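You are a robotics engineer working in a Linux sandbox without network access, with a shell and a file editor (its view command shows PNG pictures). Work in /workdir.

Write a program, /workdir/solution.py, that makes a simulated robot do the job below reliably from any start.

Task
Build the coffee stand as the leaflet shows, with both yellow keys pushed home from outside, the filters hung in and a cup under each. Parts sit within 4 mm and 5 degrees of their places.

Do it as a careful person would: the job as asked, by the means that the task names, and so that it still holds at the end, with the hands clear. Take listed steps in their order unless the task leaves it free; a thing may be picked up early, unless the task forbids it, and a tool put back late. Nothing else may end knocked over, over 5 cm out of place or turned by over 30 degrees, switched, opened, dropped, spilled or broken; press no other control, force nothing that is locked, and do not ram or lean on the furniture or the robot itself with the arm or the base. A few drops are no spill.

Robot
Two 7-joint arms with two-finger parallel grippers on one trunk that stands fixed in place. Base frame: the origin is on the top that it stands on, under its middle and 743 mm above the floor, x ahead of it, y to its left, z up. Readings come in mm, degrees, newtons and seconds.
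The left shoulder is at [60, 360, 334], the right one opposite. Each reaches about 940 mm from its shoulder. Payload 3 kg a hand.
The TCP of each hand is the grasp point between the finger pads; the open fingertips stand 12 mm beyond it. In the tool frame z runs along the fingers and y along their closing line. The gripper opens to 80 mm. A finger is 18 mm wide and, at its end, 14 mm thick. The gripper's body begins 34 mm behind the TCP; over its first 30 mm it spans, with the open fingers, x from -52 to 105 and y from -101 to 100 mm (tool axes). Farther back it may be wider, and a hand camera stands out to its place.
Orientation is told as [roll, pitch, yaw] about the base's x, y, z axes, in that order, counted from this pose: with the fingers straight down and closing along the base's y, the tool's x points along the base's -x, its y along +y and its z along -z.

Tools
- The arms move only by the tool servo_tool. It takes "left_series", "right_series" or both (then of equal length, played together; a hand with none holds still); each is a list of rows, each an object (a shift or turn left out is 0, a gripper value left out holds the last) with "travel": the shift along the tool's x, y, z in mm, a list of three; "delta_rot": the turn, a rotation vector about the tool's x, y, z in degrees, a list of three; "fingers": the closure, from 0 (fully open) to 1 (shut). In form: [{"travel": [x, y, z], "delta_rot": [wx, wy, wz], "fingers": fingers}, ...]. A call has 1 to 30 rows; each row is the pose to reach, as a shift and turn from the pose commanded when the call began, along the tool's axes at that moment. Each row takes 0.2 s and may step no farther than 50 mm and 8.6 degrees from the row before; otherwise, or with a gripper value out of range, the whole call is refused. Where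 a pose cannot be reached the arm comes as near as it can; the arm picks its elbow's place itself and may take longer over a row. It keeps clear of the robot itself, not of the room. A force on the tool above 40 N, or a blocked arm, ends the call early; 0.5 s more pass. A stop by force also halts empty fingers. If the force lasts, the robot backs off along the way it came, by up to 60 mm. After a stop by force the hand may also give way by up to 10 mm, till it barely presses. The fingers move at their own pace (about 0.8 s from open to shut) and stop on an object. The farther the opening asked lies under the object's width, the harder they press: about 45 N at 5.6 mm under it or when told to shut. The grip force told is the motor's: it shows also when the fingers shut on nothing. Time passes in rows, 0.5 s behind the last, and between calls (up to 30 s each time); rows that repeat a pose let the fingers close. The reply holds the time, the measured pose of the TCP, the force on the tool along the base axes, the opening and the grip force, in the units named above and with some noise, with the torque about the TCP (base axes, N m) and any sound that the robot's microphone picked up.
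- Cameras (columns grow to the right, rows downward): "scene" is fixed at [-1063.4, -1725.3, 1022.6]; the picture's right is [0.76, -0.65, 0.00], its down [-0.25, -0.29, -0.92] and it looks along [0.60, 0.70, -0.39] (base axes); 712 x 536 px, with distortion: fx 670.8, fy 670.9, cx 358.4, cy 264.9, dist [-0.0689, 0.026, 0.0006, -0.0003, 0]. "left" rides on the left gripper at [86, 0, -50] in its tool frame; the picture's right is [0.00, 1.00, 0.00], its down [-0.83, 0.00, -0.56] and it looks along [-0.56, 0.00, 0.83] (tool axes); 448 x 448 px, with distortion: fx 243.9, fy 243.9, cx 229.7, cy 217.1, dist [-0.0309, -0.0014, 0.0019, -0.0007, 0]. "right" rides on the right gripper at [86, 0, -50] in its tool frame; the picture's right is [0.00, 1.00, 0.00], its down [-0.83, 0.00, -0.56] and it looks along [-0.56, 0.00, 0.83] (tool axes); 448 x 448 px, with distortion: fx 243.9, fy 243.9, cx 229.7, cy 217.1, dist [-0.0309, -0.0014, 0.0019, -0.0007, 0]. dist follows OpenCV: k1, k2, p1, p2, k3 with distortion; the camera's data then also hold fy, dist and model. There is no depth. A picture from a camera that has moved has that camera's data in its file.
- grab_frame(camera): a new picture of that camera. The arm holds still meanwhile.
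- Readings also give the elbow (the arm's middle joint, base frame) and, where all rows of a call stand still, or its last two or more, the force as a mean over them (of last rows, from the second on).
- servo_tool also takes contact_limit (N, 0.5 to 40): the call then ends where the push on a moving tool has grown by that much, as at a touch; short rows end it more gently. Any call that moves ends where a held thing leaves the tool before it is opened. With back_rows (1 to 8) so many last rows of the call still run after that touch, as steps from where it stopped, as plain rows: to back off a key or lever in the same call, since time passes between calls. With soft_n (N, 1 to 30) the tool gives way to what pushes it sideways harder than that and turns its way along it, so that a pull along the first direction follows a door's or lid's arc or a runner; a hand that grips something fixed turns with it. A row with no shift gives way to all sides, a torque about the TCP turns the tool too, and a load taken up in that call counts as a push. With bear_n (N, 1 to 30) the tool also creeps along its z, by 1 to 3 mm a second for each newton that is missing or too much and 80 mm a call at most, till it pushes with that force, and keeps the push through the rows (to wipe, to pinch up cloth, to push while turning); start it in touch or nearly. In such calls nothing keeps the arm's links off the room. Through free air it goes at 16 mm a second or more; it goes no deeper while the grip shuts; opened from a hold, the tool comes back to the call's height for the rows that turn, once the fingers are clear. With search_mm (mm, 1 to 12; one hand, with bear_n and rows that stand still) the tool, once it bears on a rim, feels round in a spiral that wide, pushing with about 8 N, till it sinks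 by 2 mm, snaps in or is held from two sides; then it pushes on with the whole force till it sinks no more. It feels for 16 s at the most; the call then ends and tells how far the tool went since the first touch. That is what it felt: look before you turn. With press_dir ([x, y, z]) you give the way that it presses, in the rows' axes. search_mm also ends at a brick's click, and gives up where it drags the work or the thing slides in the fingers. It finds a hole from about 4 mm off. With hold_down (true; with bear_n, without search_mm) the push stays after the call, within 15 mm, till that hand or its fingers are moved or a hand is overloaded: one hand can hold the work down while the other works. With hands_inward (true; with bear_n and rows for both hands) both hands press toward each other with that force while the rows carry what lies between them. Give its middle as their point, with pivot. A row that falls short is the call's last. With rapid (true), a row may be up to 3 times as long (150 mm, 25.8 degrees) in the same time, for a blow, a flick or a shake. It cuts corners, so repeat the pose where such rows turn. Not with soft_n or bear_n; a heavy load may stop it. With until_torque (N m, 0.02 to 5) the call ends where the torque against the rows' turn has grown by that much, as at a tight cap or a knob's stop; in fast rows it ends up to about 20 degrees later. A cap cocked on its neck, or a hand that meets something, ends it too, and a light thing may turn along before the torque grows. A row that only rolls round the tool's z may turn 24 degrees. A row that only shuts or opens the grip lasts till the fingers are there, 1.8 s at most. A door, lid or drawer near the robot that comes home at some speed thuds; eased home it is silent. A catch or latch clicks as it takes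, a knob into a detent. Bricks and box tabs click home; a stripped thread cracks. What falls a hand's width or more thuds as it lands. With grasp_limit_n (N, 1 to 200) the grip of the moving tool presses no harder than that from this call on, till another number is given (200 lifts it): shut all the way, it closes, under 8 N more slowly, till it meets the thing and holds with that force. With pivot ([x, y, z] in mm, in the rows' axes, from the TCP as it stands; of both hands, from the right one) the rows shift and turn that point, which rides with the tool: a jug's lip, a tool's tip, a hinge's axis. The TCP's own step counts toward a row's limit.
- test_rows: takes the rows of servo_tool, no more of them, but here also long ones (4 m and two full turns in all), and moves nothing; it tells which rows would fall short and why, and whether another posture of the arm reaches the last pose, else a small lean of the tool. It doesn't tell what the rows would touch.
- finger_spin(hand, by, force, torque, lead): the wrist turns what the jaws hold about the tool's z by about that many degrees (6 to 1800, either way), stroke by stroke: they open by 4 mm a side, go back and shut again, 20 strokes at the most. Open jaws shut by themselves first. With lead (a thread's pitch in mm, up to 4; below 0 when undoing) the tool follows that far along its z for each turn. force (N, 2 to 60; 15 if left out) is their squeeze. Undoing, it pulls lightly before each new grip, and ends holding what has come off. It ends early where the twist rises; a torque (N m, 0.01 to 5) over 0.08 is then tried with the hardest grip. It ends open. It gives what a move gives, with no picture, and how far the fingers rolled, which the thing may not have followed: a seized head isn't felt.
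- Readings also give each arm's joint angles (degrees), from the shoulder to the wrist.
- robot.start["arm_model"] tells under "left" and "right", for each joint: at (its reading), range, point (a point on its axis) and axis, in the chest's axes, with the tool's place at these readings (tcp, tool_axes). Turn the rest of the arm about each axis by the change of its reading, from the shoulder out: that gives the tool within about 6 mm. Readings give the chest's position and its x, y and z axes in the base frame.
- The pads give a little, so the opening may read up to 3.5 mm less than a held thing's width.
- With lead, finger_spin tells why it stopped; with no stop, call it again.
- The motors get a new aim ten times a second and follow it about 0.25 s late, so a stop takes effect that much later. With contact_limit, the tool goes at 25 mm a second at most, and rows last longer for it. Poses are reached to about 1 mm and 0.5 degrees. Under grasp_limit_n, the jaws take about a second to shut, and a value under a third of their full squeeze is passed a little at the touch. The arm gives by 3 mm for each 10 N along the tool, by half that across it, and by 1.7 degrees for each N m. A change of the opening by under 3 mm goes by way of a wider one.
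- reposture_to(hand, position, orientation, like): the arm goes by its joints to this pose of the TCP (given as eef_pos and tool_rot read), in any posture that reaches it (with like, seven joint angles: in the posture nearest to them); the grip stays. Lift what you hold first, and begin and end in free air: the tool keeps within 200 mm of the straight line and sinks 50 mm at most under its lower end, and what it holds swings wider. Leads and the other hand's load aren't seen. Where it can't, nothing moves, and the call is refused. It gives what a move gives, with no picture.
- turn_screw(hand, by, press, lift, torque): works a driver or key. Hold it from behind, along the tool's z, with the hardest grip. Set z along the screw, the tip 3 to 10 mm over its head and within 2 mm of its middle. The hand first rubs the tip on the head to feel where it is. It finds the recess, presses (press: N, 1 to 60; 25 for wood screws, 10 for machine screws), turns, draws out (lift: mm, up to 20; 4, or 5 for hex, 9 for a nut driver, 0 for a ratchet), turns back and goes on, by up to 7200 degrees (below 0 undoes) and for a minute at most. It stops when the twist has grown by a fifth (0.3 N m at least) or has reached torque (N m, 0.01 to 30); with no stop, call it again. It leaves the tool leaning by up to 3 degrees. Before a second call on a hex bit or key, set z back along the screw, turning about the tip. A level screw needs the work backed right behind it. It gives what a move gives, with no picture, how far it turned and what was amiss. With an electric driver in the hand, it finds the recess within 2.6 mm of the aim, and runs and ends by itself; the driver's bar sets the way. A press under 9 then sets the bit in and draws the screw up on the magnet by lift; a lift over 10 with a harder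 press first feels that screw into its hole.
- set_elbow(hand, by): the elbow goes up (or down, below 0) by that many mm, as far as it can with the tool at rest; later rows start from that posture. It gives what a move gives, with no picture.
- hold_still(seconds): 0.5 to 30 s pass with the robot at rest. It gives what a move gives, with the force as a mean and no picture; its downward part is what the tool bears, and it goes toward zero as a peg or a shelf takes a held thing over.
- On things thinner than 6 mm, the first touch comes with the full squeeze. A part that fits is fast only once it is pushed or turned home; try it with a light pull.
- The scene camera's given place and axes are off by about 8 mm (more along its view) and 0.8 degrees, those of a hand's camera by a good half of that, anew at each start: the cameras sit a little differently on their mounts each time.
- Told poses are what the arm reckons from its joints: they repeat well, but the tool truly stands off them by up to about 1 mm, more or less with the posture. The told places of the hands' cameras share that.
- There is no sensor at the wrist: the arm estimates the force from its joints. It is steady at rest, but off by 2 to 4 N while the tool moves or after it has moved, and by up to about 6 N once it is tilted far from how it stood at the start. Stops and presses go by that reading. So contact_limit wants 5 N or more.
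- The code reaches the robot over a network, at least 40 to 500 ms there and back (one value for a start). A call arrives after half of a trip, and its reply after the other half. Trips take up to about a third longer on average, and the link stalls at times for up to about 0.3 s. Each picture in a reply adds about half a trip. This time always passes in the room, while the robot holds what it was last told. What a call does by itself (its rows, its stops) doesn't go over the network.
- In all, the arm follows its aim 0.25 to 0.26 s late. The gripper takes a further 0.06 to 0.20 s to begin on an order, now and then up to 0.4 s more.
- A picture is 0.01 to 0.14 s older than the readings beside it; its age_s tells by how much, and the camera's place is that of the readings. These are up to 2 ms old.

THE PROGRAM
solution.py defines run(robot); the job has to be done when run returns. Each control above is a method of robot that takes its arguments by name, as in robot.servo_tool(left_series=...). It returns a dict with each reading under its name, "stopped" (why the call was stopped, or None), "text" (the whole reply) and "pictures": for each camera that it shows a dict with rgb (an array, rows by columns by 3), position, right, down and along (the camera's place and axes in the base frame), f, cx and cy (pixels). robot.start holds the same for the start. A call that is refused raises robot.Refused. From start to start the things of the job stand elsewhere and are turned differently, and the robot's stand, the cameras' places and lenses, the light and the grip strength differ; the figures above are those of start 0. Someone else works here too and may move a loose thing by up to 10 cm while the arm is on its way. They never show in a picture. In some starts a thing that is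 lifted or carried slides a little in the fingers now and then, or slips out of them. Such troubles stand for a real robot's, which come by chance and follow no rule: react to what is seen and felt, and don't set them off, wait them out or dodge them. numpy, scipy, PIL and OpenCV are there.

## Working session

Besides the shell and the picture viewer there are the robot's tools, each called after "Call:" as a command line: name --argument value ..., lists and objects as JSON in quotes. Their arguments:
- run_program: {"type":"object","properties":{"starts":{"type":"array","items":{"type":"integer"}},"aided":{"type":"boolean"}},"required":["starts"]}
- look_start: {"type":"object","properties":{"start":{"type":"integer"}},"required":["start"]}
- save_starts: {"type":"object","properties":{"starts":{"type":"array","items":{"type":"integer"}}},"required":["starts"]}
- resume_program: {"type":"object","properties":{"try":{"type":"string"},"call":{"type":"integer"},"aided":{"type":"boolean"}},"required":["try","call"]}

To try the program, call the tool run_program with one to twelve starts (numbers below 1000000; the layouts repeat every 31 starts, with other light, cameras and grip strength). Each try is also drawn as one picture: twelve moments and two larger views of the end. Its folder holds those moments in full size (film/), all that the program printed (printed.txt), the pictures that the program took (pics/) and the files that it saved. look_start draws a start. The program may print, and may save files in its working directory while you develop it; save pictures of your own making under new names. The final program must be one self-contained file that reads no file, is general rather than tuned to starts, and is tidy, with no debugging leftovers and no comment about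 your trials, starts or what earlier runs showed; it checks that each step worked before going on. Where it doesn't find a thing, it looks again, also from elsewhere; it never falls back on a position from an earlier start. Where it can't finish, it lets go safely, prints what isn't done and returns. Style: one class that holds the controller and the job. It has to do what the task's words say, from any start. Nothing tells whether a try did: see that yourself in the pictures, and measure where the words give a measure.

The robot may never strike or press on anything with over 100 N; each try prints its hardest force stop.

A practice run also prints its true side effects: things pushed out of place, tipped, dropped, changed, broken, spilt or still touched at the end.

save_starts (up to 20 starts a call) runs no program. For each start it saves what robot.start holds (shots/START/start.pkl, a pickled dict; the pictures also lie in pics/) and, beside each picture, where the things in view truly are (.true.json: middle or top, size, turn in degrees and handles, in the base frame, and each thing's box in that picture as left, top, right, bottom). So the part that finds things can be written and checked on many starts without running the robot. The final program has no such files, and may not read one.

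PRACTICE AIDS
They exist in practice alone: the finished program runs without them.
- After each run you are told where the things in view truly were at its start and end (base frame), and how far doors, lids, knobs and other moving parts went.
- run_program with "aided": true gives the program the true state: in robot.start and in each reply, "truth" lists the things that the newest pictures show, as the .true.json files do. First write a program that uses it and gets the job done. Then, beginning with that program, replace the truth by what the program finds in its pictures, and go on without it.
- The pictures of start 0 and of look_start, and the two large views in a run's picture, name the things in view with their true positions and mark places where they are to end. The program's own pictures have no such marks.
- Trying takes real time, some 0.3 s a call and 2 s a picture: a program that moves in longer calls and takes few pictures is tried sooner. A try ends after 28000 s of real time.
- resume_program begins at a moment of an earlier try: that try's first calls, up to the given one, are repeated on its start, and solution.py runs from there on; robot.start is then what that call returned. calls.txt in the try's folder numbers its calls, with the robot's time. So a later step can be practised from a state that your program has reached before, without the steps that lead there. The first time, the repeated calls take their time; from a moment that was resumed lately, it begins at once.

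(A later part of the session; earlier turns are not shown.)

```bash
cd /workdir && wc -l src/* && cat src/00_head* src/10_shapes* src/15_grasps*
```

```text
    80 src/00_head.py
   298 src/10_shapes.py
   111 src/15_grasps.py
   110 src/20_class.py
   226 src/30_fit.py
   330 src/40_find.py
   164 src/50_arm.py
   321 src/60_plan.py
   104 src/70_move.py
   172 src/80_look.py
   263 src/85_hands.py
   120 src/90_job.py
  2299 total
"""Builds the two-cup coffee stand: uprights, cups, filter board, keys, filters.

The parts are found with the hand cameras by fitting their shapes to the pictures. Grasps and
paths are planned against those shapes, joints are closed by feel, and every step is checked.
Lengths are in mm, forces in N; poses are 4 x 4 matrices in the robot's base frame.
"""
import contextlib
import copy
import functools
import itertools
from types import SimpleNamespace as Record

import cv2
import numpy as np
from scipy.spatial.transform import Rotation


# ---------------------------------------------------------------------------------- poses

def pose(position=(0, 0, 0), rotation=np.eye(3)):
    matrix = np.eye(4)
    matrix[:3, :3], matrix[:3, 3] = rotation, position
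    return matrix


def shift(x=0.0, y=0.0, z=0.0):
    return pose((x, y, z))


def turn(axes, *degrees):
    angles = degrees if len(degrees) > 1 else degrees[0]
    return pose(rotation=Rotation.from_euler(axes, angles, degrees=True).as_matrix())


def twist(step):
    """The pose of a shift step[:3] and a rotation vector step[3:] in radians."""
    return pose(step[:3], Rotation.from_rotvec(step[3:]).as_matrix())


def inverse(matrix):
    return pose(-matrix[:3, 3] @ matrix[:3, :3], matrix[:3, :3].T)


def carry(matrix, points):
    return np.asarray(points, float) @ matrix[:3, :3].T + matrix[:3, 3]


def moved(matrix, vector):
    return pose(matrix[:3, 3] + vector, matrix[:3, :3])


def gap(first, second):
    """The distance and the angle in degrees between two poses."""
    angle = Rotation.from_matrix(first[:3, :3].T @ second[:3, :3]).magnitude()
    return np.linalg.norm(first[:3, 3] - second[:3, 3]), np.degrees(angle)


def blend(first, second, share):
    spin = Rotation.from_matrix(first[:3, :3].T @ second[:3, :3]).as_rotvec()
    return pose(first[:3, 3] + share * (second[:3, 3] - first[:3, 3]),
                first[:3, :3] @ Rotation.from_rotvec(share * spin).as_matrix())


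def heading(matrix, axis=0):
    return np.degrees(np.arctan2(matrix[1, axis], matrix[0, axis]))


def unit(vectors):
    return vectors / np.maximum(np.linalg.norm(vectors, axis=-1, keepdims=True), 1e-9)


def ramp(values, low, high):
    return np.clip((values - low) / (high - low), 0, 1)


def lattice(*axes):
    """Every combination of the values on the axes, one to a row."""
    return np.stack(np.meshgrid(*axes, indexing='ij'), -1).reshape(-1, len(axes)).astype(float)


# --------------------------------------------------------------------------------- shapes

def box(low, high, frame=np.eye(4)):
    low, high = np.minimum(low, high), np.maximum(low, high)
    return Record(frame=frame @ pose((low + high) / 2), half=(high - low) / 2, profile=None)


def shell(profile, half, frame=np.eye(4)):
    """All within `half` of a line of (radius, height) points that is spun about z."""
    return Record(frame=frame, half=half, profile=np.array(profile, float))


def solid_distance(solid, points):
    """The signed distance to a solid from points that are given one to a column."""
    local = solid.frame[:3, :3].T @ (points - solid.frame[:3, 3:])
    if solid.profile is None:
        over = np.abs(local) - solid.half[:, None]
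        return np.sqrt((np.maximum(over, 0) ** 2).sum(0)) + np.minimum(over.max(0), 0)
    out, up = np.diff(solid.profile, axis=0).T[..., None]
    radius, height = np.hypot(local[0], local[1]) - solid.profile[:-1, :1], local[2] - solid.profile[:-1, 1:]
    along = np.clip((radius * out + height * up) / (out ** 2 + up ** 2), 0, 1)
    return np.sqrt(((radius - along * out) ** 2 + (height - along * up) ** 2).min(0)) - solid.half


def shape_distance(body, points):
    """The signed distance from points, given in a shape's frame, to that shape."""
    points = np.ascontiguousarray(points.T)
    distance = np.min([solid_distance(solid, points) for solid in body.solids], axis=0)
    for hole in body.holes:
        distance = np.maximum(distance, -solid_distance(hole, points))
    return distance


def corners(solid):
    signs = lattice(*[(-1, 1)] * 3)
    if solid.profile is None:
        return carry(solid.frame, signs * solid.half)
    radius, heights = solid.profile[:, 0].max(), solid.profile[:, 1]
    half = np.array([radius, radius, np.ptp(heights) / 2]) + solid.half
    return carry(solid.frame, signs * half + [0, 0, (heights.min() + heights.max()) / 2])


def ring(x, radius, z):
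    angles = np.linspace(0, 2 * np.pi, 49)
    return np.c_[x + radius * np.cos(angles), radius * np.sin(angles), np.full(49, z)]


def frame_line(x, half_x, half_y, z):
    return [(x + a * half_x, b * half_y, z) for a, b in ((1, 1), (-1, 1), (-1, -1), (1, -1), (1, 1))]


def resample(line, step):
    """Evenly spaced points on a line through corners, and its direction at each."""
    line = np.array(line, float)
    reach = np.r_[0, np.cumsum(np.linalg.norm(np.diff(line, axis=0), axis=1))]
    places = np.arange(step / 2, reach[-1], step)
    piece = np.searchsorted(reach, places) - 1
    directions = unit(np.diff(line, axis=0))[piece]
    return line[piece] + directions * (places - reach[piece])[:, None], directions


def shape(solids, holes=(), lines=(), tubes=(), spun=None):
    """A body with what pictures show of it: sharp edges, round bars and a profile spun about z."""
    hull = np.vstack([corners(solid) for solid in solids])
    samples = [(*resample(line, 0.5), 0) for line in lines]
    samples += [(*resample(line, 0.5), side * radius) for line, radius in tubes for side in (-1, 1)]
    samples = samples or [(hull, hull, 0)]
    return Record(solids=solids, holes=holes, low=hull.min(0), high=hull.max(0),
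                  points=np.vstack([s[0] for s in samples]),
                  directions=np.vstack([s[1] for s in samples]),
                  radii=np.vstack([np.full((len(s[0]), 1), s[2]) for s in samples]),
                  spun=spun and resample(spun, 0.5))


def outline(body, eye):
    """Points and directions of a shape's edges as seen from an eye in the shape's frame."""
    points = [body.points + body.radii * unit(np.cross(body.directions, body.points - eye))]
    directions = [body.directions]
    if body.spun:
        profile, slope = body.spun
        cosine = (profile[:, 0] - slope[:, 0] / slope[:, 1] * (profile[:, 1] - eye[2])) / np.hypot(*eye[:2])
        seen = np.abs(cosine) < 0.9
        for side in (-1, 1):
            angle = np.arctan2(eye[1], eye[0]) + side * np.arccos(cosine[seen])
            around = np.c_[np.cos(angle), np.sin(angle), np.ones(len(angle))]
            points.append(around * profile[seen][:, [0, 0, 1]])
            directions.append(around * slope[seen][:, [0, 0, 1]])
    return np.vstack(points), np.vstack(directions)


SIDES = (-1, 1)
MORTISE_X, SEAT_X = 125.0, 52.0         # from the stand's middle to an upright and to a cup
BASE_TOP, SEAT_Z, TENON = 30.0, 27.0, 20.0
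SHOULDER_Z, BOARD_TOP = 200.0, 214.0    # the filter board's underside and top in the stand
ALONG_X = turn('y', 90)                 # spins a profile about x instead of z
SHEET = turn('y', -58)                  # the leaflet's face: x up the sheet, z out of it
BAG = [(30.8, -1), (29, -15), (26.5, -35), (21, -55), (17.3, -70), (10.7, -79), (3, -85.3)]
BASE_RIM = resample(frame_line(0, 155, 65, 7), 10)[0]
GRIP_X, GRIP_Z, GRIP_RADIUS = (60.0, 106.0), 8.7, 6.9   # the green grip of a filter


def base_shape():
    mortises = [box((s * MORTISE_X - 7.5, -18.5, 9), (s * MORTISE_X + 7.5, 18.5, 40)) for s in SIDES]
    seats = [shell([(0, SEAT_Z + 5), (26, SEAT_Z + 5)], 5, shift(s * SEAT_X)) for s in SIDES]
    lines = [frame_line(0, 155, 65, BASE_TOP)]
    lines += [frame_line(s * MORTISE_X, 7.5, 18.5, BASE_TOP) for s in SIDES]
    return shape([box((-155, -65, 0), (155, 65, BASE_TOP))], mortises + seats, lines)


def board_shape():
    holes = [box((s * MORTISE_X - 7.5, -16.5, -9), (s * MORTISE_X + 7.5, 16.5, 23)) for s in SIDES]
    holes += [shell([(0, -9), (0, 23)], 34, shift(s * SEAT_X)) for s in SIDES]
    lines = [frame_line(0, 155, 50, 14)] + [ring(s * SEAT_X, 34, 14) for s in SIDES]
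    lines += [frame_line(s * MORTISE_X, 7.5, 16.5, 14) for s in SIDES]
    return shape([box((-155, -50, 0), (155, 50, 14))], holes, lines)


def upright_shape():
    """Lying flat, x runs from its foot to its head, and z through its thickness. Both faces are painted."""
    solids = [box((0, -18, -7), (20, 18, 7)), box((20, -25, -7), (190, 25, 7)),
              box((190, -16, -7), (228, 16, 7))]
    half = [(3, 17.8), (20, 17.8), (20, 24.4), (190, 24.4), (190, 15.8), (222, 15.8)]
    lines = [[(x, s * y, z) for x, y in half] for s in SIDES for z in (-7, 7)]
    lines += [frame_line(209, 5, 5.5, z) for z in (-7, 7)]
    lines += [[(x, -14, s * z), (x, 14, s * z)] for x, z in ((0, 6), (228, 5.5)) for s in SIDES]
    lines += [ring(105 + s * x, 2.6, z) for x in (21, 41, 61) for s in SIDES for z in (-7, 7)]
    lines += [ring(105, 2.2, z) for z in (-7, 7)]
    lines += [[(105 + s * x, -17, z), (105 + s * x, 17, z)] for x in (72.3, 73.5) for s in SIDES for z in (-7, 7)]
    return shape(solids, [box((204, -5.5, -9), (214, 5.5, 9))], lines)


def key_shape():
    """The origin lies under the head's front; x runs along the shank to the tip."""
    solids = [box((-20, -8, 0), (0, 8, 22)), box((0, -5, 0), (24, 5, 9)), box((24, -4, 0), (34, 4, 7))]
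    lines = [frame_line(-10, 10, 8, 22), [(34, -3, 6), (34, 3, 6)]]
    lines += [[(1, s * 5, 9), (24, s * 5, 9), (34, s * 3, 6)] for s in SIDES]
    lines += [[(x, s * 8, 3), (x, s * 8, 20)] for x in (-20, 0) for s in SIDES]
    lines += [frame_line(-10, 10, 8, 0.4)] + [[(1, s * 5, 0.4), (24, s * 5, 0.4)] for s in SIDES]
    return shape(solids, (), lines)


def cup_shape():
    """The handle points along x."""
    handle = [(29, 0, 49), (43, 0, 47.5), (46.5, 0, 42.5), (46.5, 0, 27), (41, 0, 20.5), (29, 0, 17)]
    solids = [shell([(0, 1.5), (24, 1.5), (26.2, 4), (26.2, 56.3)], 1.5), box((27, -2.5, 16), (48.5, 2.5, 50))]
    tubes = [(ring(0, 26.7, 56.3), 1.5), (handle, 2.8)]
    return shape(solids, (), [ring(0, 26, 1.5), ring(0, 24.3, 5)], tubes, [(27.7, 8), (27.7, 52)])


def filter_shape():
    """The origin is the middle of the rim's underside; the handle points along x."""
    near, far = GRIP_X
    solids = [shell([(r - 1.5, z + 0.5) for r, z in BAG] + [(0, -84)], 1.5),
              shell([(32, 2.5), (37.5, 2.5)], 2.5),
              shell([(0, 41), (0, near)], 1.5, shift(z=5) @ ALONG_X),
              shell([(0, near + 7.5), (0, far - 7)], GRIP_RADIUS, shift(z=GRIP_Z) @ ALONG_X)]
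    tubes = [(ring(0, 37.5, 2.5), 2.5), (ring(0, 32, 2.5), 2.5),
             ([(near + 3, 0, GRIP_Z), (far - 5, 0, GRIP_Z)], GRIP_RADIUS)]
    tubes += [([(x, -2 * y, GRIP_Z - 2 * z), (x, 2 * y, GRIP_Z + 2 * z)], 6.5)
              for x in (near + 6.5, far - 6.5) for y, z in ((1, 0), (0, 1))]
    return shape(solids, (), (), tubes, BAG)


def rack_shape():
    solids = [box((-110, -45, 88), (110, 45, 100)), box((-110, -50, 0), (110, 50, 12))]
    solids += [box((s * 110, -45, 0), (s * 98, 45, 100)) for s in SIDES]
    holes = [shell([(0, 80), (0, 110)], 34, shift(s * SEAT_X)) for s in SIDES]
    lines = [frame_line(0, 110, 45, 100)] + [ring(s * SEAT_X, 34, 100) for s in SIDES]
    return shape(solids, holes, lines)


def leaflet_shape():
    """The origin is the middle of the sheet's lower edge; x points away from the reader."""
    solids = [box((0, -212, -8), (313, 212, 0), SHEET), box((0, -212, 0), (200, 212, 6)),
              box((25, -212, 0), (200, 212, 35)), box((95, -212, 0), (200, 212, 145))]
    return shape(solids, (), [carry(SHEET, frame_line(156, 156, 210, 0))])


def trunk_shape():
    """What stands fixed on the table: the camera mast and the feet of both arms."""
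    solids = [shell([(0, 0), (0, 55)], 52, shift(-25)), box((-140, -35, 55), (32, 35, 105)),
              shell([(0, 90), (0, 900)], 26, shift(-5) @ turn('y', -9))]
    for side in SIDES:
        solids += [box((-102, side * 266, 0), (70, side * 454, 80)),
                   shell([(0, 0), (0, 85)], 72, shift(56, side * 360)),
                   shell([(0, 100), (0, 330)], 60, shift(60, side * 360))]
    return shape(solids)


def hand_solids(opening):
    """The gripper with its camera, in the tool frame."""
    solids = [box((-20, -103, -100), (20, 103, -34)), box((-53, -17, -83), (-20, 17, -44)),
              box((-13, -14, -26), (13, 14, 2), shift(86, 0, -50) @ turn('y', -34)),
              box((0, -5, -5), (65, 5, 5), shift(25, 0, -98) @ turn('y', -24))]
    for side in SIDES:
        face = side * opening / 2
        solids += [box((-9, face, -5), (9, face + side * 14, 12)),
                   box((-9.5, face + side * 9, -14), (9.5, face + side * 20, -5)),
                   box((-10.5, face + side * 14, -34), (10.5, face + side * 27, -14))]
    return solids


def surface(body, step):
    """Points about `step` apart on a shape's surface."""
    points = lattice(*[np.linspace(low, high, int((high - low) / step) + 2) for low, high in zip(body.low, body.high)])
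    points = points[np.abs(shape_distance(body, points)) < 0.6 * step]
    for _ in range(2):
        slope = [shape_distance(body, points + d) - shape_distance(body, points - d) for d in 0.1 * np.eye(3)]
        points = points - unit(np.transpose(slope)) * shape_distance(body, points)[:, None]
    return points


def hand_balls(opening):
    return hand_cover(int(round(opening)))


@functools.cache
def hand_cover(opening):
    """The hand up to the wrist as points in the tool frame, with the room that each needs."""
    balls = [(x, y, -88, 17) for x in (-17, 17) for y in (-30, 0, 30)]
    balls += [(0, 0, z, 48) for z in (-145, -175, -205, -235, -255)]
    balls += [(-r, s * r, z, 27) for r in (32, 50) for z in (-130, -142) for s in SIDES]
    balls += [(0, s * 55, -122, 22) for s in SIDES]
    for i, solid in enumerate(hand_solids(opening)):
        points = surface(shape([solid]), 11 if i < 4 else 6)
        balls += list(np.c_[points, np.full(len(points), 2.5 if i < 4 else 0)])
    return np.array(balls)


@functools.cache
def load_points(kind):
    return surface(SHAPES[kind], dict(key=6, cup=8, filter=8, leaflet=25, trunk=25).get(kind, 11))


@functools.cache
def colour_probes(kind):
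    """Points within a shape, where its colour shows, and points just around it."""
    body, chance = SHAPES[kind], np.random.default_rng(0)
    points = chance.uniform(body.low - 12, body.high + 12, (20000, 3))
    depth = shape_distance(COLOURED.get(kind, body), points)
    level = (np.abs(points[:, 2] - (body.low[2] + body.high[2]) / 2) < 4) | (kind not in ('upright', 'board'))
    return points[depth < -1.5][:40], points[(depth > 5) & (depth < 10) & level][:50]


def pad_edges(opening):
    """The edges of both dark finger pads, with the direction that leads off the pad."""
    edges = []
    for side in SIDES:
        inner, outer = side * (opening / 2 + 3), side * (opening / 2 + 8.5)
        edges += [([(9, inner, 12), (9, outer, 12)], (0, 0, 1)),
                  ([(9, outer, 11), (9, outer, -4)], (0, side, 0)),
                  ([(8, outer, -5), (-8, outer, -5)], (0, side, 0)),
                  ([(-9, outer, -5), (-9, inner, -5)], (-1, 0, 0))]
    samples = [(*resample(line, 1.5), away) for line, away in edges]
    return (np.vstack([s[0] for s in samples]), np.vstack([s[1] for s in samples]),
            np.vstack([np.tile(s[2], (len(s[0]), 1)) for s in samples]))


SHAPES = dict(base=base_shape(), board=board_shape(), upright=upright_shape(), key=key_shape(),
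              cup=cup_shape(), filter=filter_shape(), rack=rack_shape(), leaflet=leaflet_shape(),
              trunk=trunk_shape(),
              beyond=shape([box((765, -600, 0), (1000, 300, 1400))]),       # the post behind the table
              clutter=shape([box((140, -900, 0), (900, 600, 270))]))        # what may stand on it, unseen
COLOURED = dict(upright=shape([box((28, -21, -7), (182, 21, 7))]),  # where a thing's colour is, if not all over it
                cup=shape([shell([(0, 24), (0, 34)], 27)]), filter=shape(SHAPES['filter'].solids[-1:]))


def part(kind, placed):
    """A thing in the room; `seat` tells its place in the stand once it is there."""
    return Record(identity=object(), kind=kind, pose=placed, seat=None, in_hand=None, sure=True, checked=False,
                  shifts=0, match=0.0, seen=0)


def points_of(thing):
    return carry(thing.pose, load_points(thing.kind))


def distance_to(things, points, reach):
    """The signed distance from each point to the nearest thing, or `reach` where that is less."""
    reach = np.broadcast_to(reach, len(points)).astype(float)
    nearest = reach.copy()
    if not len(points):
        return nearest
    points = np.ascontiguousarray(points.T)
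    low, high = points.min(1) - reach.max(), points.max(1) + reach.max()
    for thing in things:
        body, spin = SHAPES[thing.kind], thing.pose[:3, :3]
        centre, half = (body.low + body.high) / 2, (body.high - body.low) / 2
        middle, extent = carry(thing.pose, centre), np.abs(spin) @ half
        if (middle + extent < low).any() or (middle - extent > high).any():
            continue
        local = spin.T @ (points - middle[:, None])
        near = np.flatnonzero((np.abs(local) - half[:, None]).max(0) < np.maximum(nearest, 0))
        if len(near):
            nearest[near] = np.minimum(nearest[near], shape_distance(body, local[:, near].T + centre))
    return nearest


# --------------------------------------------------------------------------------- grasps

DOWN = turn('y', 180)       # the tool at roll, pitch and yaw zero
UP = np.array([0, 0, 1.0])


def grasp(frame, width, cost, opening=None, seats=True):
    """A way to hold a thing: the tool's pose in the thing's frame, and the width between the pads.

    With `seats` false, it serves only to move the thing about the table.
    """
    return Record(pose=frame, width=width, cost=cost, opening=opening or min(width + 24, 80), seats=seats)


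def from_above(x, tilts, floor=0.0):
    """Tool poses that close across x with the fingertips just over the floor, leaning along x."""
    for tilt, yaw in itertools.product(tilts, (0, 180)):
        height = floor + 1.8 + 12 * np.cos(np.radians(tilt)) + 9 * np.sin(np.radians(abs(tilt)))
        yield shift(x, 0, height) @ turn('y', tilt) @ turn('z', yaw) @ DOWN, tilt, yaw


def bridge_grasps(floor, width, tilts):
    """The fingers go into the two round holes and take the bridge between them."""
    return [grasp(turn('z', 90) @ frame, width, abs(tilt) / 40, 60) for frame, tilt, _ in from_above(0, tilts, floor)]


def upright_grasps(_):
    """A lean toward the head, with the camera toward the foot, shows the tenon best."""
    return [grasp(frame, 50 if x < 190 else 32, abs(x - 90) / 60 + abs(tilt - 32) / 60, seats=yaw == 0 and x < 150)
            for x in (32, 60, 90, 115, 140, 165, 204, 219)
            for frame, tilt, yaw in from_above(x, (-45, -35, -20, 0, 12, 24, 34, 45), floor=-7)]


def cup_grasps(up):
    """Around its body; where it only has to be moved, also by its wall or, upside down, by its foot."""
    around = [grasp(turn('z', yaw) @ shift(z=42) @ turn('y', tilt) @ DOWN @ shift(z=-3 * (abs(tilt) > 40)), 55.5, abs(tilt) / 40)
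              for yaw in range(0, 360, 10) for tilt in (0, -15, 15, -30, 30, -45, 45)]
    by_wall = [grasp(turn('z', yaw) @ shift(0, 26.5 * side, 50) @ DOWN, 3, 1.5, 24, False)
               for yaw in range(0, 360, 15) for side in SIDES]
    by_foot = [grasp(turn('z', yaw) @ shift(z=16) @ turn('y', tilt) @ shift(z=-3), 55.5, 1, seats=False)
               for yaw in range(0, 360, 10) for tilt in (-45, 45)]
    return around + by_wall if up[2] > -0.5 else by_foot


def key_grasps(up):
    """Across its head; where it only has to be moved or stood up, also by the head's front and back."""
    across = [grasp(frame, 16, abs(tilt) / 40 + 0.3 * (yaw == 0), 34)
              for frame, tilt, yaw in from_above(-12, (0, -15, 15, -30, 30, -40, 40, -48, 48))]
    lengthwise = [grasp(shift(-10, 0, 12) @ turn('x', roll) @ shift(z=10.8 + abs(roll) / 17) @ turn('z', yaw) @ DOWN,
                        20, 1 + abs(roll) / 40, 40, False)
                  for roll in (0, -20, 20, -35, 35, -45, 45, -52, 52) for yaw in (90, -90)]
    by_corner = [grasp(shift(-10, 0, 11) @ turn('y', tilt) @ shift(z=10) @ turn('z', yaw) @ DOWN, 16, 1, 34, False)
                 for tilt in (45, 52, 128, 135) for yaw in (0, 180)]
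    return across + lengthwise + (by_corner if up[2] < 0.7 else [])


def pinches():
    """From above, around the back of a key's head and the far face of the tenon that it goes through."""
    return [grasp(shift(-3) @ turn('z', 90) @ frame, 34, abs(tilt) / 40, 68)
            for frame, tilt, _ in from_above(0, (0, -12, 12, -24, 24), floor=9.7)]


def filter_grasps(up):
    """By the green grip; where the filter only has to be moved, also by its ring, its rim or its bag."""
    upmost = np.degrees(np.arctan2(-up[1], up[2]))
    rolls = [0] + [s * roll for roll in (7, 14, 22, 32, 45, 60, 75, 90, 110, 130, 150, 170) for s in SIDES]
    by_grip = [grasp(shift(x, 0, GRIP_Z) @ turn('x', upmost + roll) @ turn('y', tilt) @ turn('z', yaw) @ DOWN
                     @ shift(z=-depth), 13.5, abs(tilt) / 60 + abs(x - 76) / 40 + depth / 8, 30)
               for x in (76, 92) for roll in rolls for depth in (3, 7)
               for tilt in (-50, -35, -20, -10, 0, 10, 20, 35, 50) for yaw in (0, 180)]
    by_ring = [grasp(turn('z', around) @ shift(44, 0, 2.5) @ turn('y', 90) @ turn('z', yaw) @ DOWN, 5, 3, 22, False)
               for around in range(0, 360, 15) for yaw in (90, -90)]
    by_rim = [grasp(turn('z', around) @ shift(0, 35, 4) @ turn('y', tilt) @ turn('z', yaw) @ DOWN, 10, 3, 28, False)
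              for around in range(0, 360, 15) for tilt in (0, -20, 20, -40, 40) for yaw in (0, 180)]
    by_bag = [grasp(turn('z', around) @ shift(z=-25) @ turn('y', 90 + tilt) @ turn('z', yaw) @ DOWN @ shift(z=-6),
                    55, 3, 76, False) for around in range(0, 360, 15) for tilt in (0, 20, 40, 60) for yaw in (0, 180)]
    return by_grip + by_ring + by_rim + by_bag


GRASPS = dict(upright=upright_grasps, cup=cup_grasps, key=key_grasps, filter=filter_grasps,
              board=lambda _: bridge_grasps(0, 38, (0, -12, 12, -24, 24)),
              rack=lambda _: bridge_grasps(80, 38, (0, -15, 15, -30, 30, -42, 42, -50, 50)),
              base=lambda _: bridge_grasps(SEAT_Z - 1, 43, (0, -12, 12, -24, 24)))


def spot(placed, way, cost=0.0, place=None, side=None, final=False, after=None):
    """A goal: a pose and the way to it as offsets. One in the stand has a `place` and a `side` in it."""
    return Record(identity=object(), pose=placed, way=way, cost=cost, place=place, side=side, final=final,
                  after=placed if after is None else after)


def sides_of(kind):
    return SIDES[:LOOKS[kind].count]


def lying(kind, turned=np.eye(4), settled=None, cost=0.0):
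    """How a thing is put on the table, and how it lies `after` it is let go."""
    placed = turned @ pose(-(SHAPES[kind].low + SHAPES[kind].high) / 2)
    placed[2, 3] -= carry(placed, load_points(kind))[:, 2].min()
    if settled is None:
        return Record(pose=placed, after=placed, cost=cost)
    after = lying(kind, settled).pose
    tip = [0, 0, SHAPES[kind].low[2]]
    return Record(pose=placed, after=moved(after, (carry(placed, tip) - carry(after, tip)) * [1, 1, 0]), cost=cost)


LYING = {kind: [lying(kind)] for kind in ('upright', 'cup', 'board', 'key', 'rack')}    # the proper way is the first
LYING['cup'] += [lying('cup', turn('zy', s * 57, 90)) for s in SIDES] + [lying('cup', turn('x', 180))]
LYING['key'] += [lying('key', turn(*way)) for way in (('x', 90), ('x', -90), ('y', -90), ('x', 180))]
LYING['filter'] = [lying('filter', turn('xy', s * roll, dip), turn('xy', s * 71.4, 20), cost)
                   for roll, dip, cost in ((71.4, 20, 0), (71.4, 20, 0), (55, 12, 0.6), (40, 6, 1.2)) for s in SIDES]
```

```bash
cd /workdir && cat src/20_class* src/90_job*
```

```text
HANDS = ('left', 'right')
MOUNT = pose((86, 0, -50), Rotation.from_matrix(
    [[0, -0.8268, -0.5625], [1, 0, 0], [0, -0.5625, 0.8268]]).as_matrix())   # a hand's camera
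FLAT = np.array([1.0, 1, 0, 0, 0, 1])               # how a thing on a level top is free to move
HELD = np.array([1, 0.04, 1, 0.03, 1, 0.03])        # and how one between the pads is
SLID = np.array([1, 0.04, 0.3, 0.005, 0.008, 0.005])    # or one that is too small to show its turn
GRIPPED = np.array([1, 0.3, 1, 1, 1, 0.3])          # or one that is held by a round bar
FIRM = np.array([0.03, 0.03, 0, 0, 0, 0.004])       # and the stand, whose place is well known
FREE = np.ones(6)
REST = np.radians([0, 0, 0, 120, 0, 60, -20])       # the posture that the arms are drawn to
PARKED = np.radians([-55, -28, 0, 128, 0, 80, -20])  # an arm that waits, turned outward
EASE = np.array([0.3, 0.6, 1.0, 0.3, 0.7, 0.5, 0.1])  # how strongly each joint is drawn to it
POSTURE_SEEDS = np.radians([[0, 0, 0, 120, 0, 60, 50], [0, 0, 0, 120, 0, 60, -140],
                            [-45, 20, 60, 120, -60, 70, -45], [45, 20, -60, 120, 60, 70, -45],
                            [70, 45, -80, 150, 90, 60, -45], [-90, 65, 85, 150, -58, 90, -140],     # for places near by
                            [0, 0, 0, 150, -145, 10, 50], [0, 0, 0, 150, 145, 10, -140]])
HOVER = 90.0                                        # from this far the hand comes in to a grasp
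LOWERING = [HOVER * UP, 25 * UP]                    # the way on which a thing is put on the table
ASIDE = dict(key=3, cup=3, filter=3, board=3.5, upright=4, rack=6)   # the cost of putting a thing aside
BRIEF, FAIR, THOROUGH = 25, 70, 400                 # how many grasps are weighed for a move
DETOUR = 3.0                                        # the cost of one more move
ASKEW = (180, 160, 200, 140, 220, 25, -25, 45, -45)    # turns at which a filter may hang for a while
STEPS = ('base', 'upright', 'cup', 'board', 'key', 'filter')        # the leaflet's order
TABLE = ((-50, 850), (-830, 560))                   # the spans of x and y in which things are sought
SURVEY = [('left', (330, 60, 450), 24, 0), ('left', (330, -30, 400), 15, 70),    # the camera's place, pitch and yaw
          ('left', (330, 300, 450), 24, 0), ('left', (300, 220, 400), 0, -80),
          ('right', (330, -170, 450), 24, 0), ('right', (300, -250, 420), 10, -80),
          ('right', (330, -430, 450), 24, 0), ('right', (400, -430, 420), 0, 0),
          ('right', (300, -380, 400), 0, 80), ('right', (480, -620, 450), 34, 0),
          ('right', (330, -660, 450), 24, 0), ('right', (150, -660, 450), 28, -70)]


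def looks(count, colour, least, top=0, rest=0, band=15, yaws=(0,), freedom=FLAT, mark=None):
    """How a kind of thing is found: by its colour at height `top`, lying with its origin at `rest`.

    At `least` that share of its edges has to show. Its `mark` is the colour that tells it from others.
    """
    return Record(count=count, colour=colour, least=least, top=top, rest=rest, band=band, yaws=yaws,
                  freedom=freedom, mark=mark or colour)


LOOKS = dict(base=looks(1, 'wood', 0.4, 30, yaws=range(0, 180, 3)),
             board=looks(1, 'wood', 0.4, 14, yaws=range(0, 180, 3)),
             rack=looks(1, 'tan', 0.3, 100, yaws=range(0, 180, 4)),
             leaflet=looks(1, 'white', 0.4, 3, band=25, yaws=range(0, 180, 3)),
             cup=looks(2, 'white', 0.45, 57, band=10),
             upright=looks(2, 'wood', 0.4, 14, rest=7, yaws=range(0, 180, 4), mark='paint'),
             filter=looks(2, 'green', 0.55, freedom=FREE),
             key=looks(2, 'yellow', 0.55))
ALIKE = dict(cup=('cup', 'leaflet'), key=('key', 'upright'), upright=('upright',),
             board=('base', 'upright'))             # the things whose colour may be taken for a kind's own
LEVELS = (0, 14, SEAT_Z, BASE_TOP, 100, BOARD_TOP)  # the heights of the tops that a thing may lie on


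def ways_to_lay(thing):
    """A cup or key that has fallen over is turned most of the way up, and does the rest by itself.

    One that is upside down gets there by way of its side.
    """
    ways, up = LYING[thing.kind], thing.pose[2, :3]
    if thing.kind not in ('cup', 'key') or up[2] > 0.7:
        return ways if thing.kind == 'filter' else ways[:1]
    aims = [pose(rotation=way.pose[:3, :3]) for way in (ways[:1] if up[2] > -0.5 else ways[1:-1])]
    return [lying(thing.kind, aim @ twist(np.r_[0, 0, 0, 0.35 * unit(np.cross(up, aim[2, :3]))]), aim) for aim in aims]


def merit(thing):
    """How much of the views a fitted thing explains: its matched edge points, less those that aren't.

    Upside down, which is rare, it counts less.
    """
    return (thing.match * (thing.seen + 15) - 0.35 * thing.seen) * (0.8 if thing.pose[2, 2] < -0.7 else 1)


def plain(thing):
    """Whether a fitted thing is beyond doubt."""
    return thing.match > LOOKS[thing.kind].least + 0.2


def toll(thing):
    """The cost of putting a thing aside; it grows each time."""
    return ASIDE[thing.kind] * (1 + thing.shifts)


Setback = RuntimeError      # a step went wrong, and has to be tried anew


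class CoffeeStand:
    """The controller for both arms, and the job."""
    chatty = False  #DEV
    def note(self, *a): pass  #DEV
    def checkpoint(self): pass  #DEV

    def __init__(self, robot):
        self.robot = robot
        self.state = robot.start
        self.things = [part('trunk', np.eye(4)), part('beyond', np.eye(4))]
        self.mount = {hand: MOUNT for hand in HANDS}
        self.table_tint = {}
        self.arms = {hand: self.arm_model(hand) for hand in HANDS}
        self.held = {hand: None for hand in HANDS}
        self.grip = {}                  # how far each hand was open when it took hold
        self.failures = []              # the grasps that went wrong
        self.sited = False
        self.top = np.zeros((0, 2))     # points well within the table's top
        self.site = None                # where the base is still to go
        self.rack_home = None           # where the rack is to go back to
        self.front = np.array([-1.0, -0.01, 0])
        self.chance = np.random.default_rng(0)


    # ----------------------------------------------------------------------------- the job

    def base_move(self):
        """The next move toward having the base at its site, with room around it; None once that is so."""
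        base = self.all('base')[0]
        if not self.sited:
            self.site, self.sited = self.choose_site(), True
        blockers = [] if self.site is None else self.swept(self.site)
        later = (t for t in self.found() if t.kind in STEPS[2:] and not t.seat and not t.shifts)
        for thing in itertools.chain(blockers, filter(self.hemmed_in, later)):
            if move := self.next_move(thing):
                return move
        if self.site is None:
            return None
        others = self.besides(base)
        pickups = self.pickups(base, GRASPS['base'](UP), others, list(filter(self.loose, others)), [(self.site - base.pose)[:3, 3]])
        for pickup in [] if blockers else (p for p in pickups if p.taking() is not None):
            if not pickup.blockers:
                return Record(**vars(pickup), goal=spot(self.site, []))
            if move := self.next_move(pickup.blockers[0], (), [base]):
                return move
        raise Setback('the base cannot be brought within reach')

    def part_move(self, kind):
        """The next move toward having the parts of a kind in their places; None once they are."""
        todo = [t for t in self.all(kind) if not (t.seat and t.seat.final)]
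        seats = self.built(STEPS[:1] + (kind,))
        strays = [t for t in self.found() if todo and self.loose(t) and points_of(t)[:, 2].max() > 28
                  and distance_to(seats, points_of(t), 3).min() < 2]
        for thing in (t for t in strays if t.kind != kind):
            if move := self.next_move(thing):
                return move
        first = [t for t in todo if t.seat or t in strays]
        moves = [self.next_move(t, self.free_seats(t)) for t in first or todo]
        if todo and not any(moves):
            raise Setback(f'no way to put a {kind} in its place')
        return min(filter(None, moves), key=lambda move: move.cost * (-1 if kind == 'upright' else 1), default=None)

    def pinch_move(self):
        """The way to squeeze home a key that is in its tenon; None once both are home."""
        for key in (key for key in self.all('key') if not key.checked):
            pickups = self.pickups(key, pinches(), self.besides(key), [], [UP])
            if pickup := next((p for p in pickups if p.taking() is not None), None):
                return Record(**vars(pickup), goal=None)
        return None

    def rack_astray(self):
        return any(np.any(np.greater(gap(rack.pose, self.rack_home), (42, 22)))
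                   for rack in self.all('rack') if self.rack_home is not None)

    def rack_move(self):
        """The next move toward having the rack back at its place; None once it is."""
        if not self.rack_astray():
            return None
        if move := self.next_move(self.all('rack')[0], self.homes()):
            return move
        raise Setback('no way to put the rack back')

    def step_move(self, kind):
        """The next move of one of the leaflet's steps; None once that step is done."""
        if self.missing(kind):
            self.take_stock()
        if self.missing(kind):
            raise Setback(f'a {kind} is nowhere to be seen')
        if kind == 'base':
            return None if any(thing.seat for thing in self.things) else self.base_move()
        return self.part_move(kind) or (self.pinch_move() if kind == 'key' else None)

    def advance(self):
        """Does the next thing that is to be done; tells whether there was one."""
        self.make_sure()
        move = next(filter(None, map(self.step_move, STEPS)), None) or self.rack_move()
        if move:
            self.perform(move)
        return bool(move)

    def review(self):
        """Looks over the finished stand; tells whether all its parts are seen in their seats."""
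        views = list(itertools.islice(self.inspect(carry(self.stand(), (0, 0, 170)), 330), 4))
        for thing in (t for t in self.things if t.seat):
            thing.sure = self.sits(thing, views) or thing.seen < 40 or thing.kind not in ('key', 'filter')
            thing.pose = self.stand() @ thing.seat.place
        return all(thing.sure for thing in self.things)

    def undone(self):
        """What is left of the job, in words."""
        done = [t.kind for t in self.found() if t.seat and t.seat.final and (t.checked or t.kind != 'key')]
        left = [f'{LOOKS[kind].count - done.count(kind)} x {kind}' for kind in STEPS[1:] if done.count(kind) < LOOKS[kind].count]
        return left + ['the rack is not back in its place'] * self.rack_astray()

    def work(self):
        """Takes step after step till the stand is seen to be finished, or too much has gone wrong."""
        setbacks = reviews = 0
        for _ in range(80):
            self.checkpoint()  #DEV
            try:
                if not self.found():
                    self.take_stock()
                if not self.advance():
                    reviews += 1
                    if self.review() or reviews > 2:
                        return
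            except Setback as setback:
                self.note('SETBACK', setback)  #DEV
                setbacks += 1
                if setbacks > 12:
                    return print('Giving up:', setback)

    def build(self):
        """Does the job, or as much of it as can be done, and leaves both hands empty and clear."""
        try:
            self.work()
        finally:
            for hand in HANDS:
                with contextlib.suppress(Setback):
                    if self.held[hand]:
                        self.put_away(hand)
                    self.travel(hand, PARKED)
            print('Not done: ' + ', '.join(self.undone()) if self.undone() else 'The coffee stand is built.')
```

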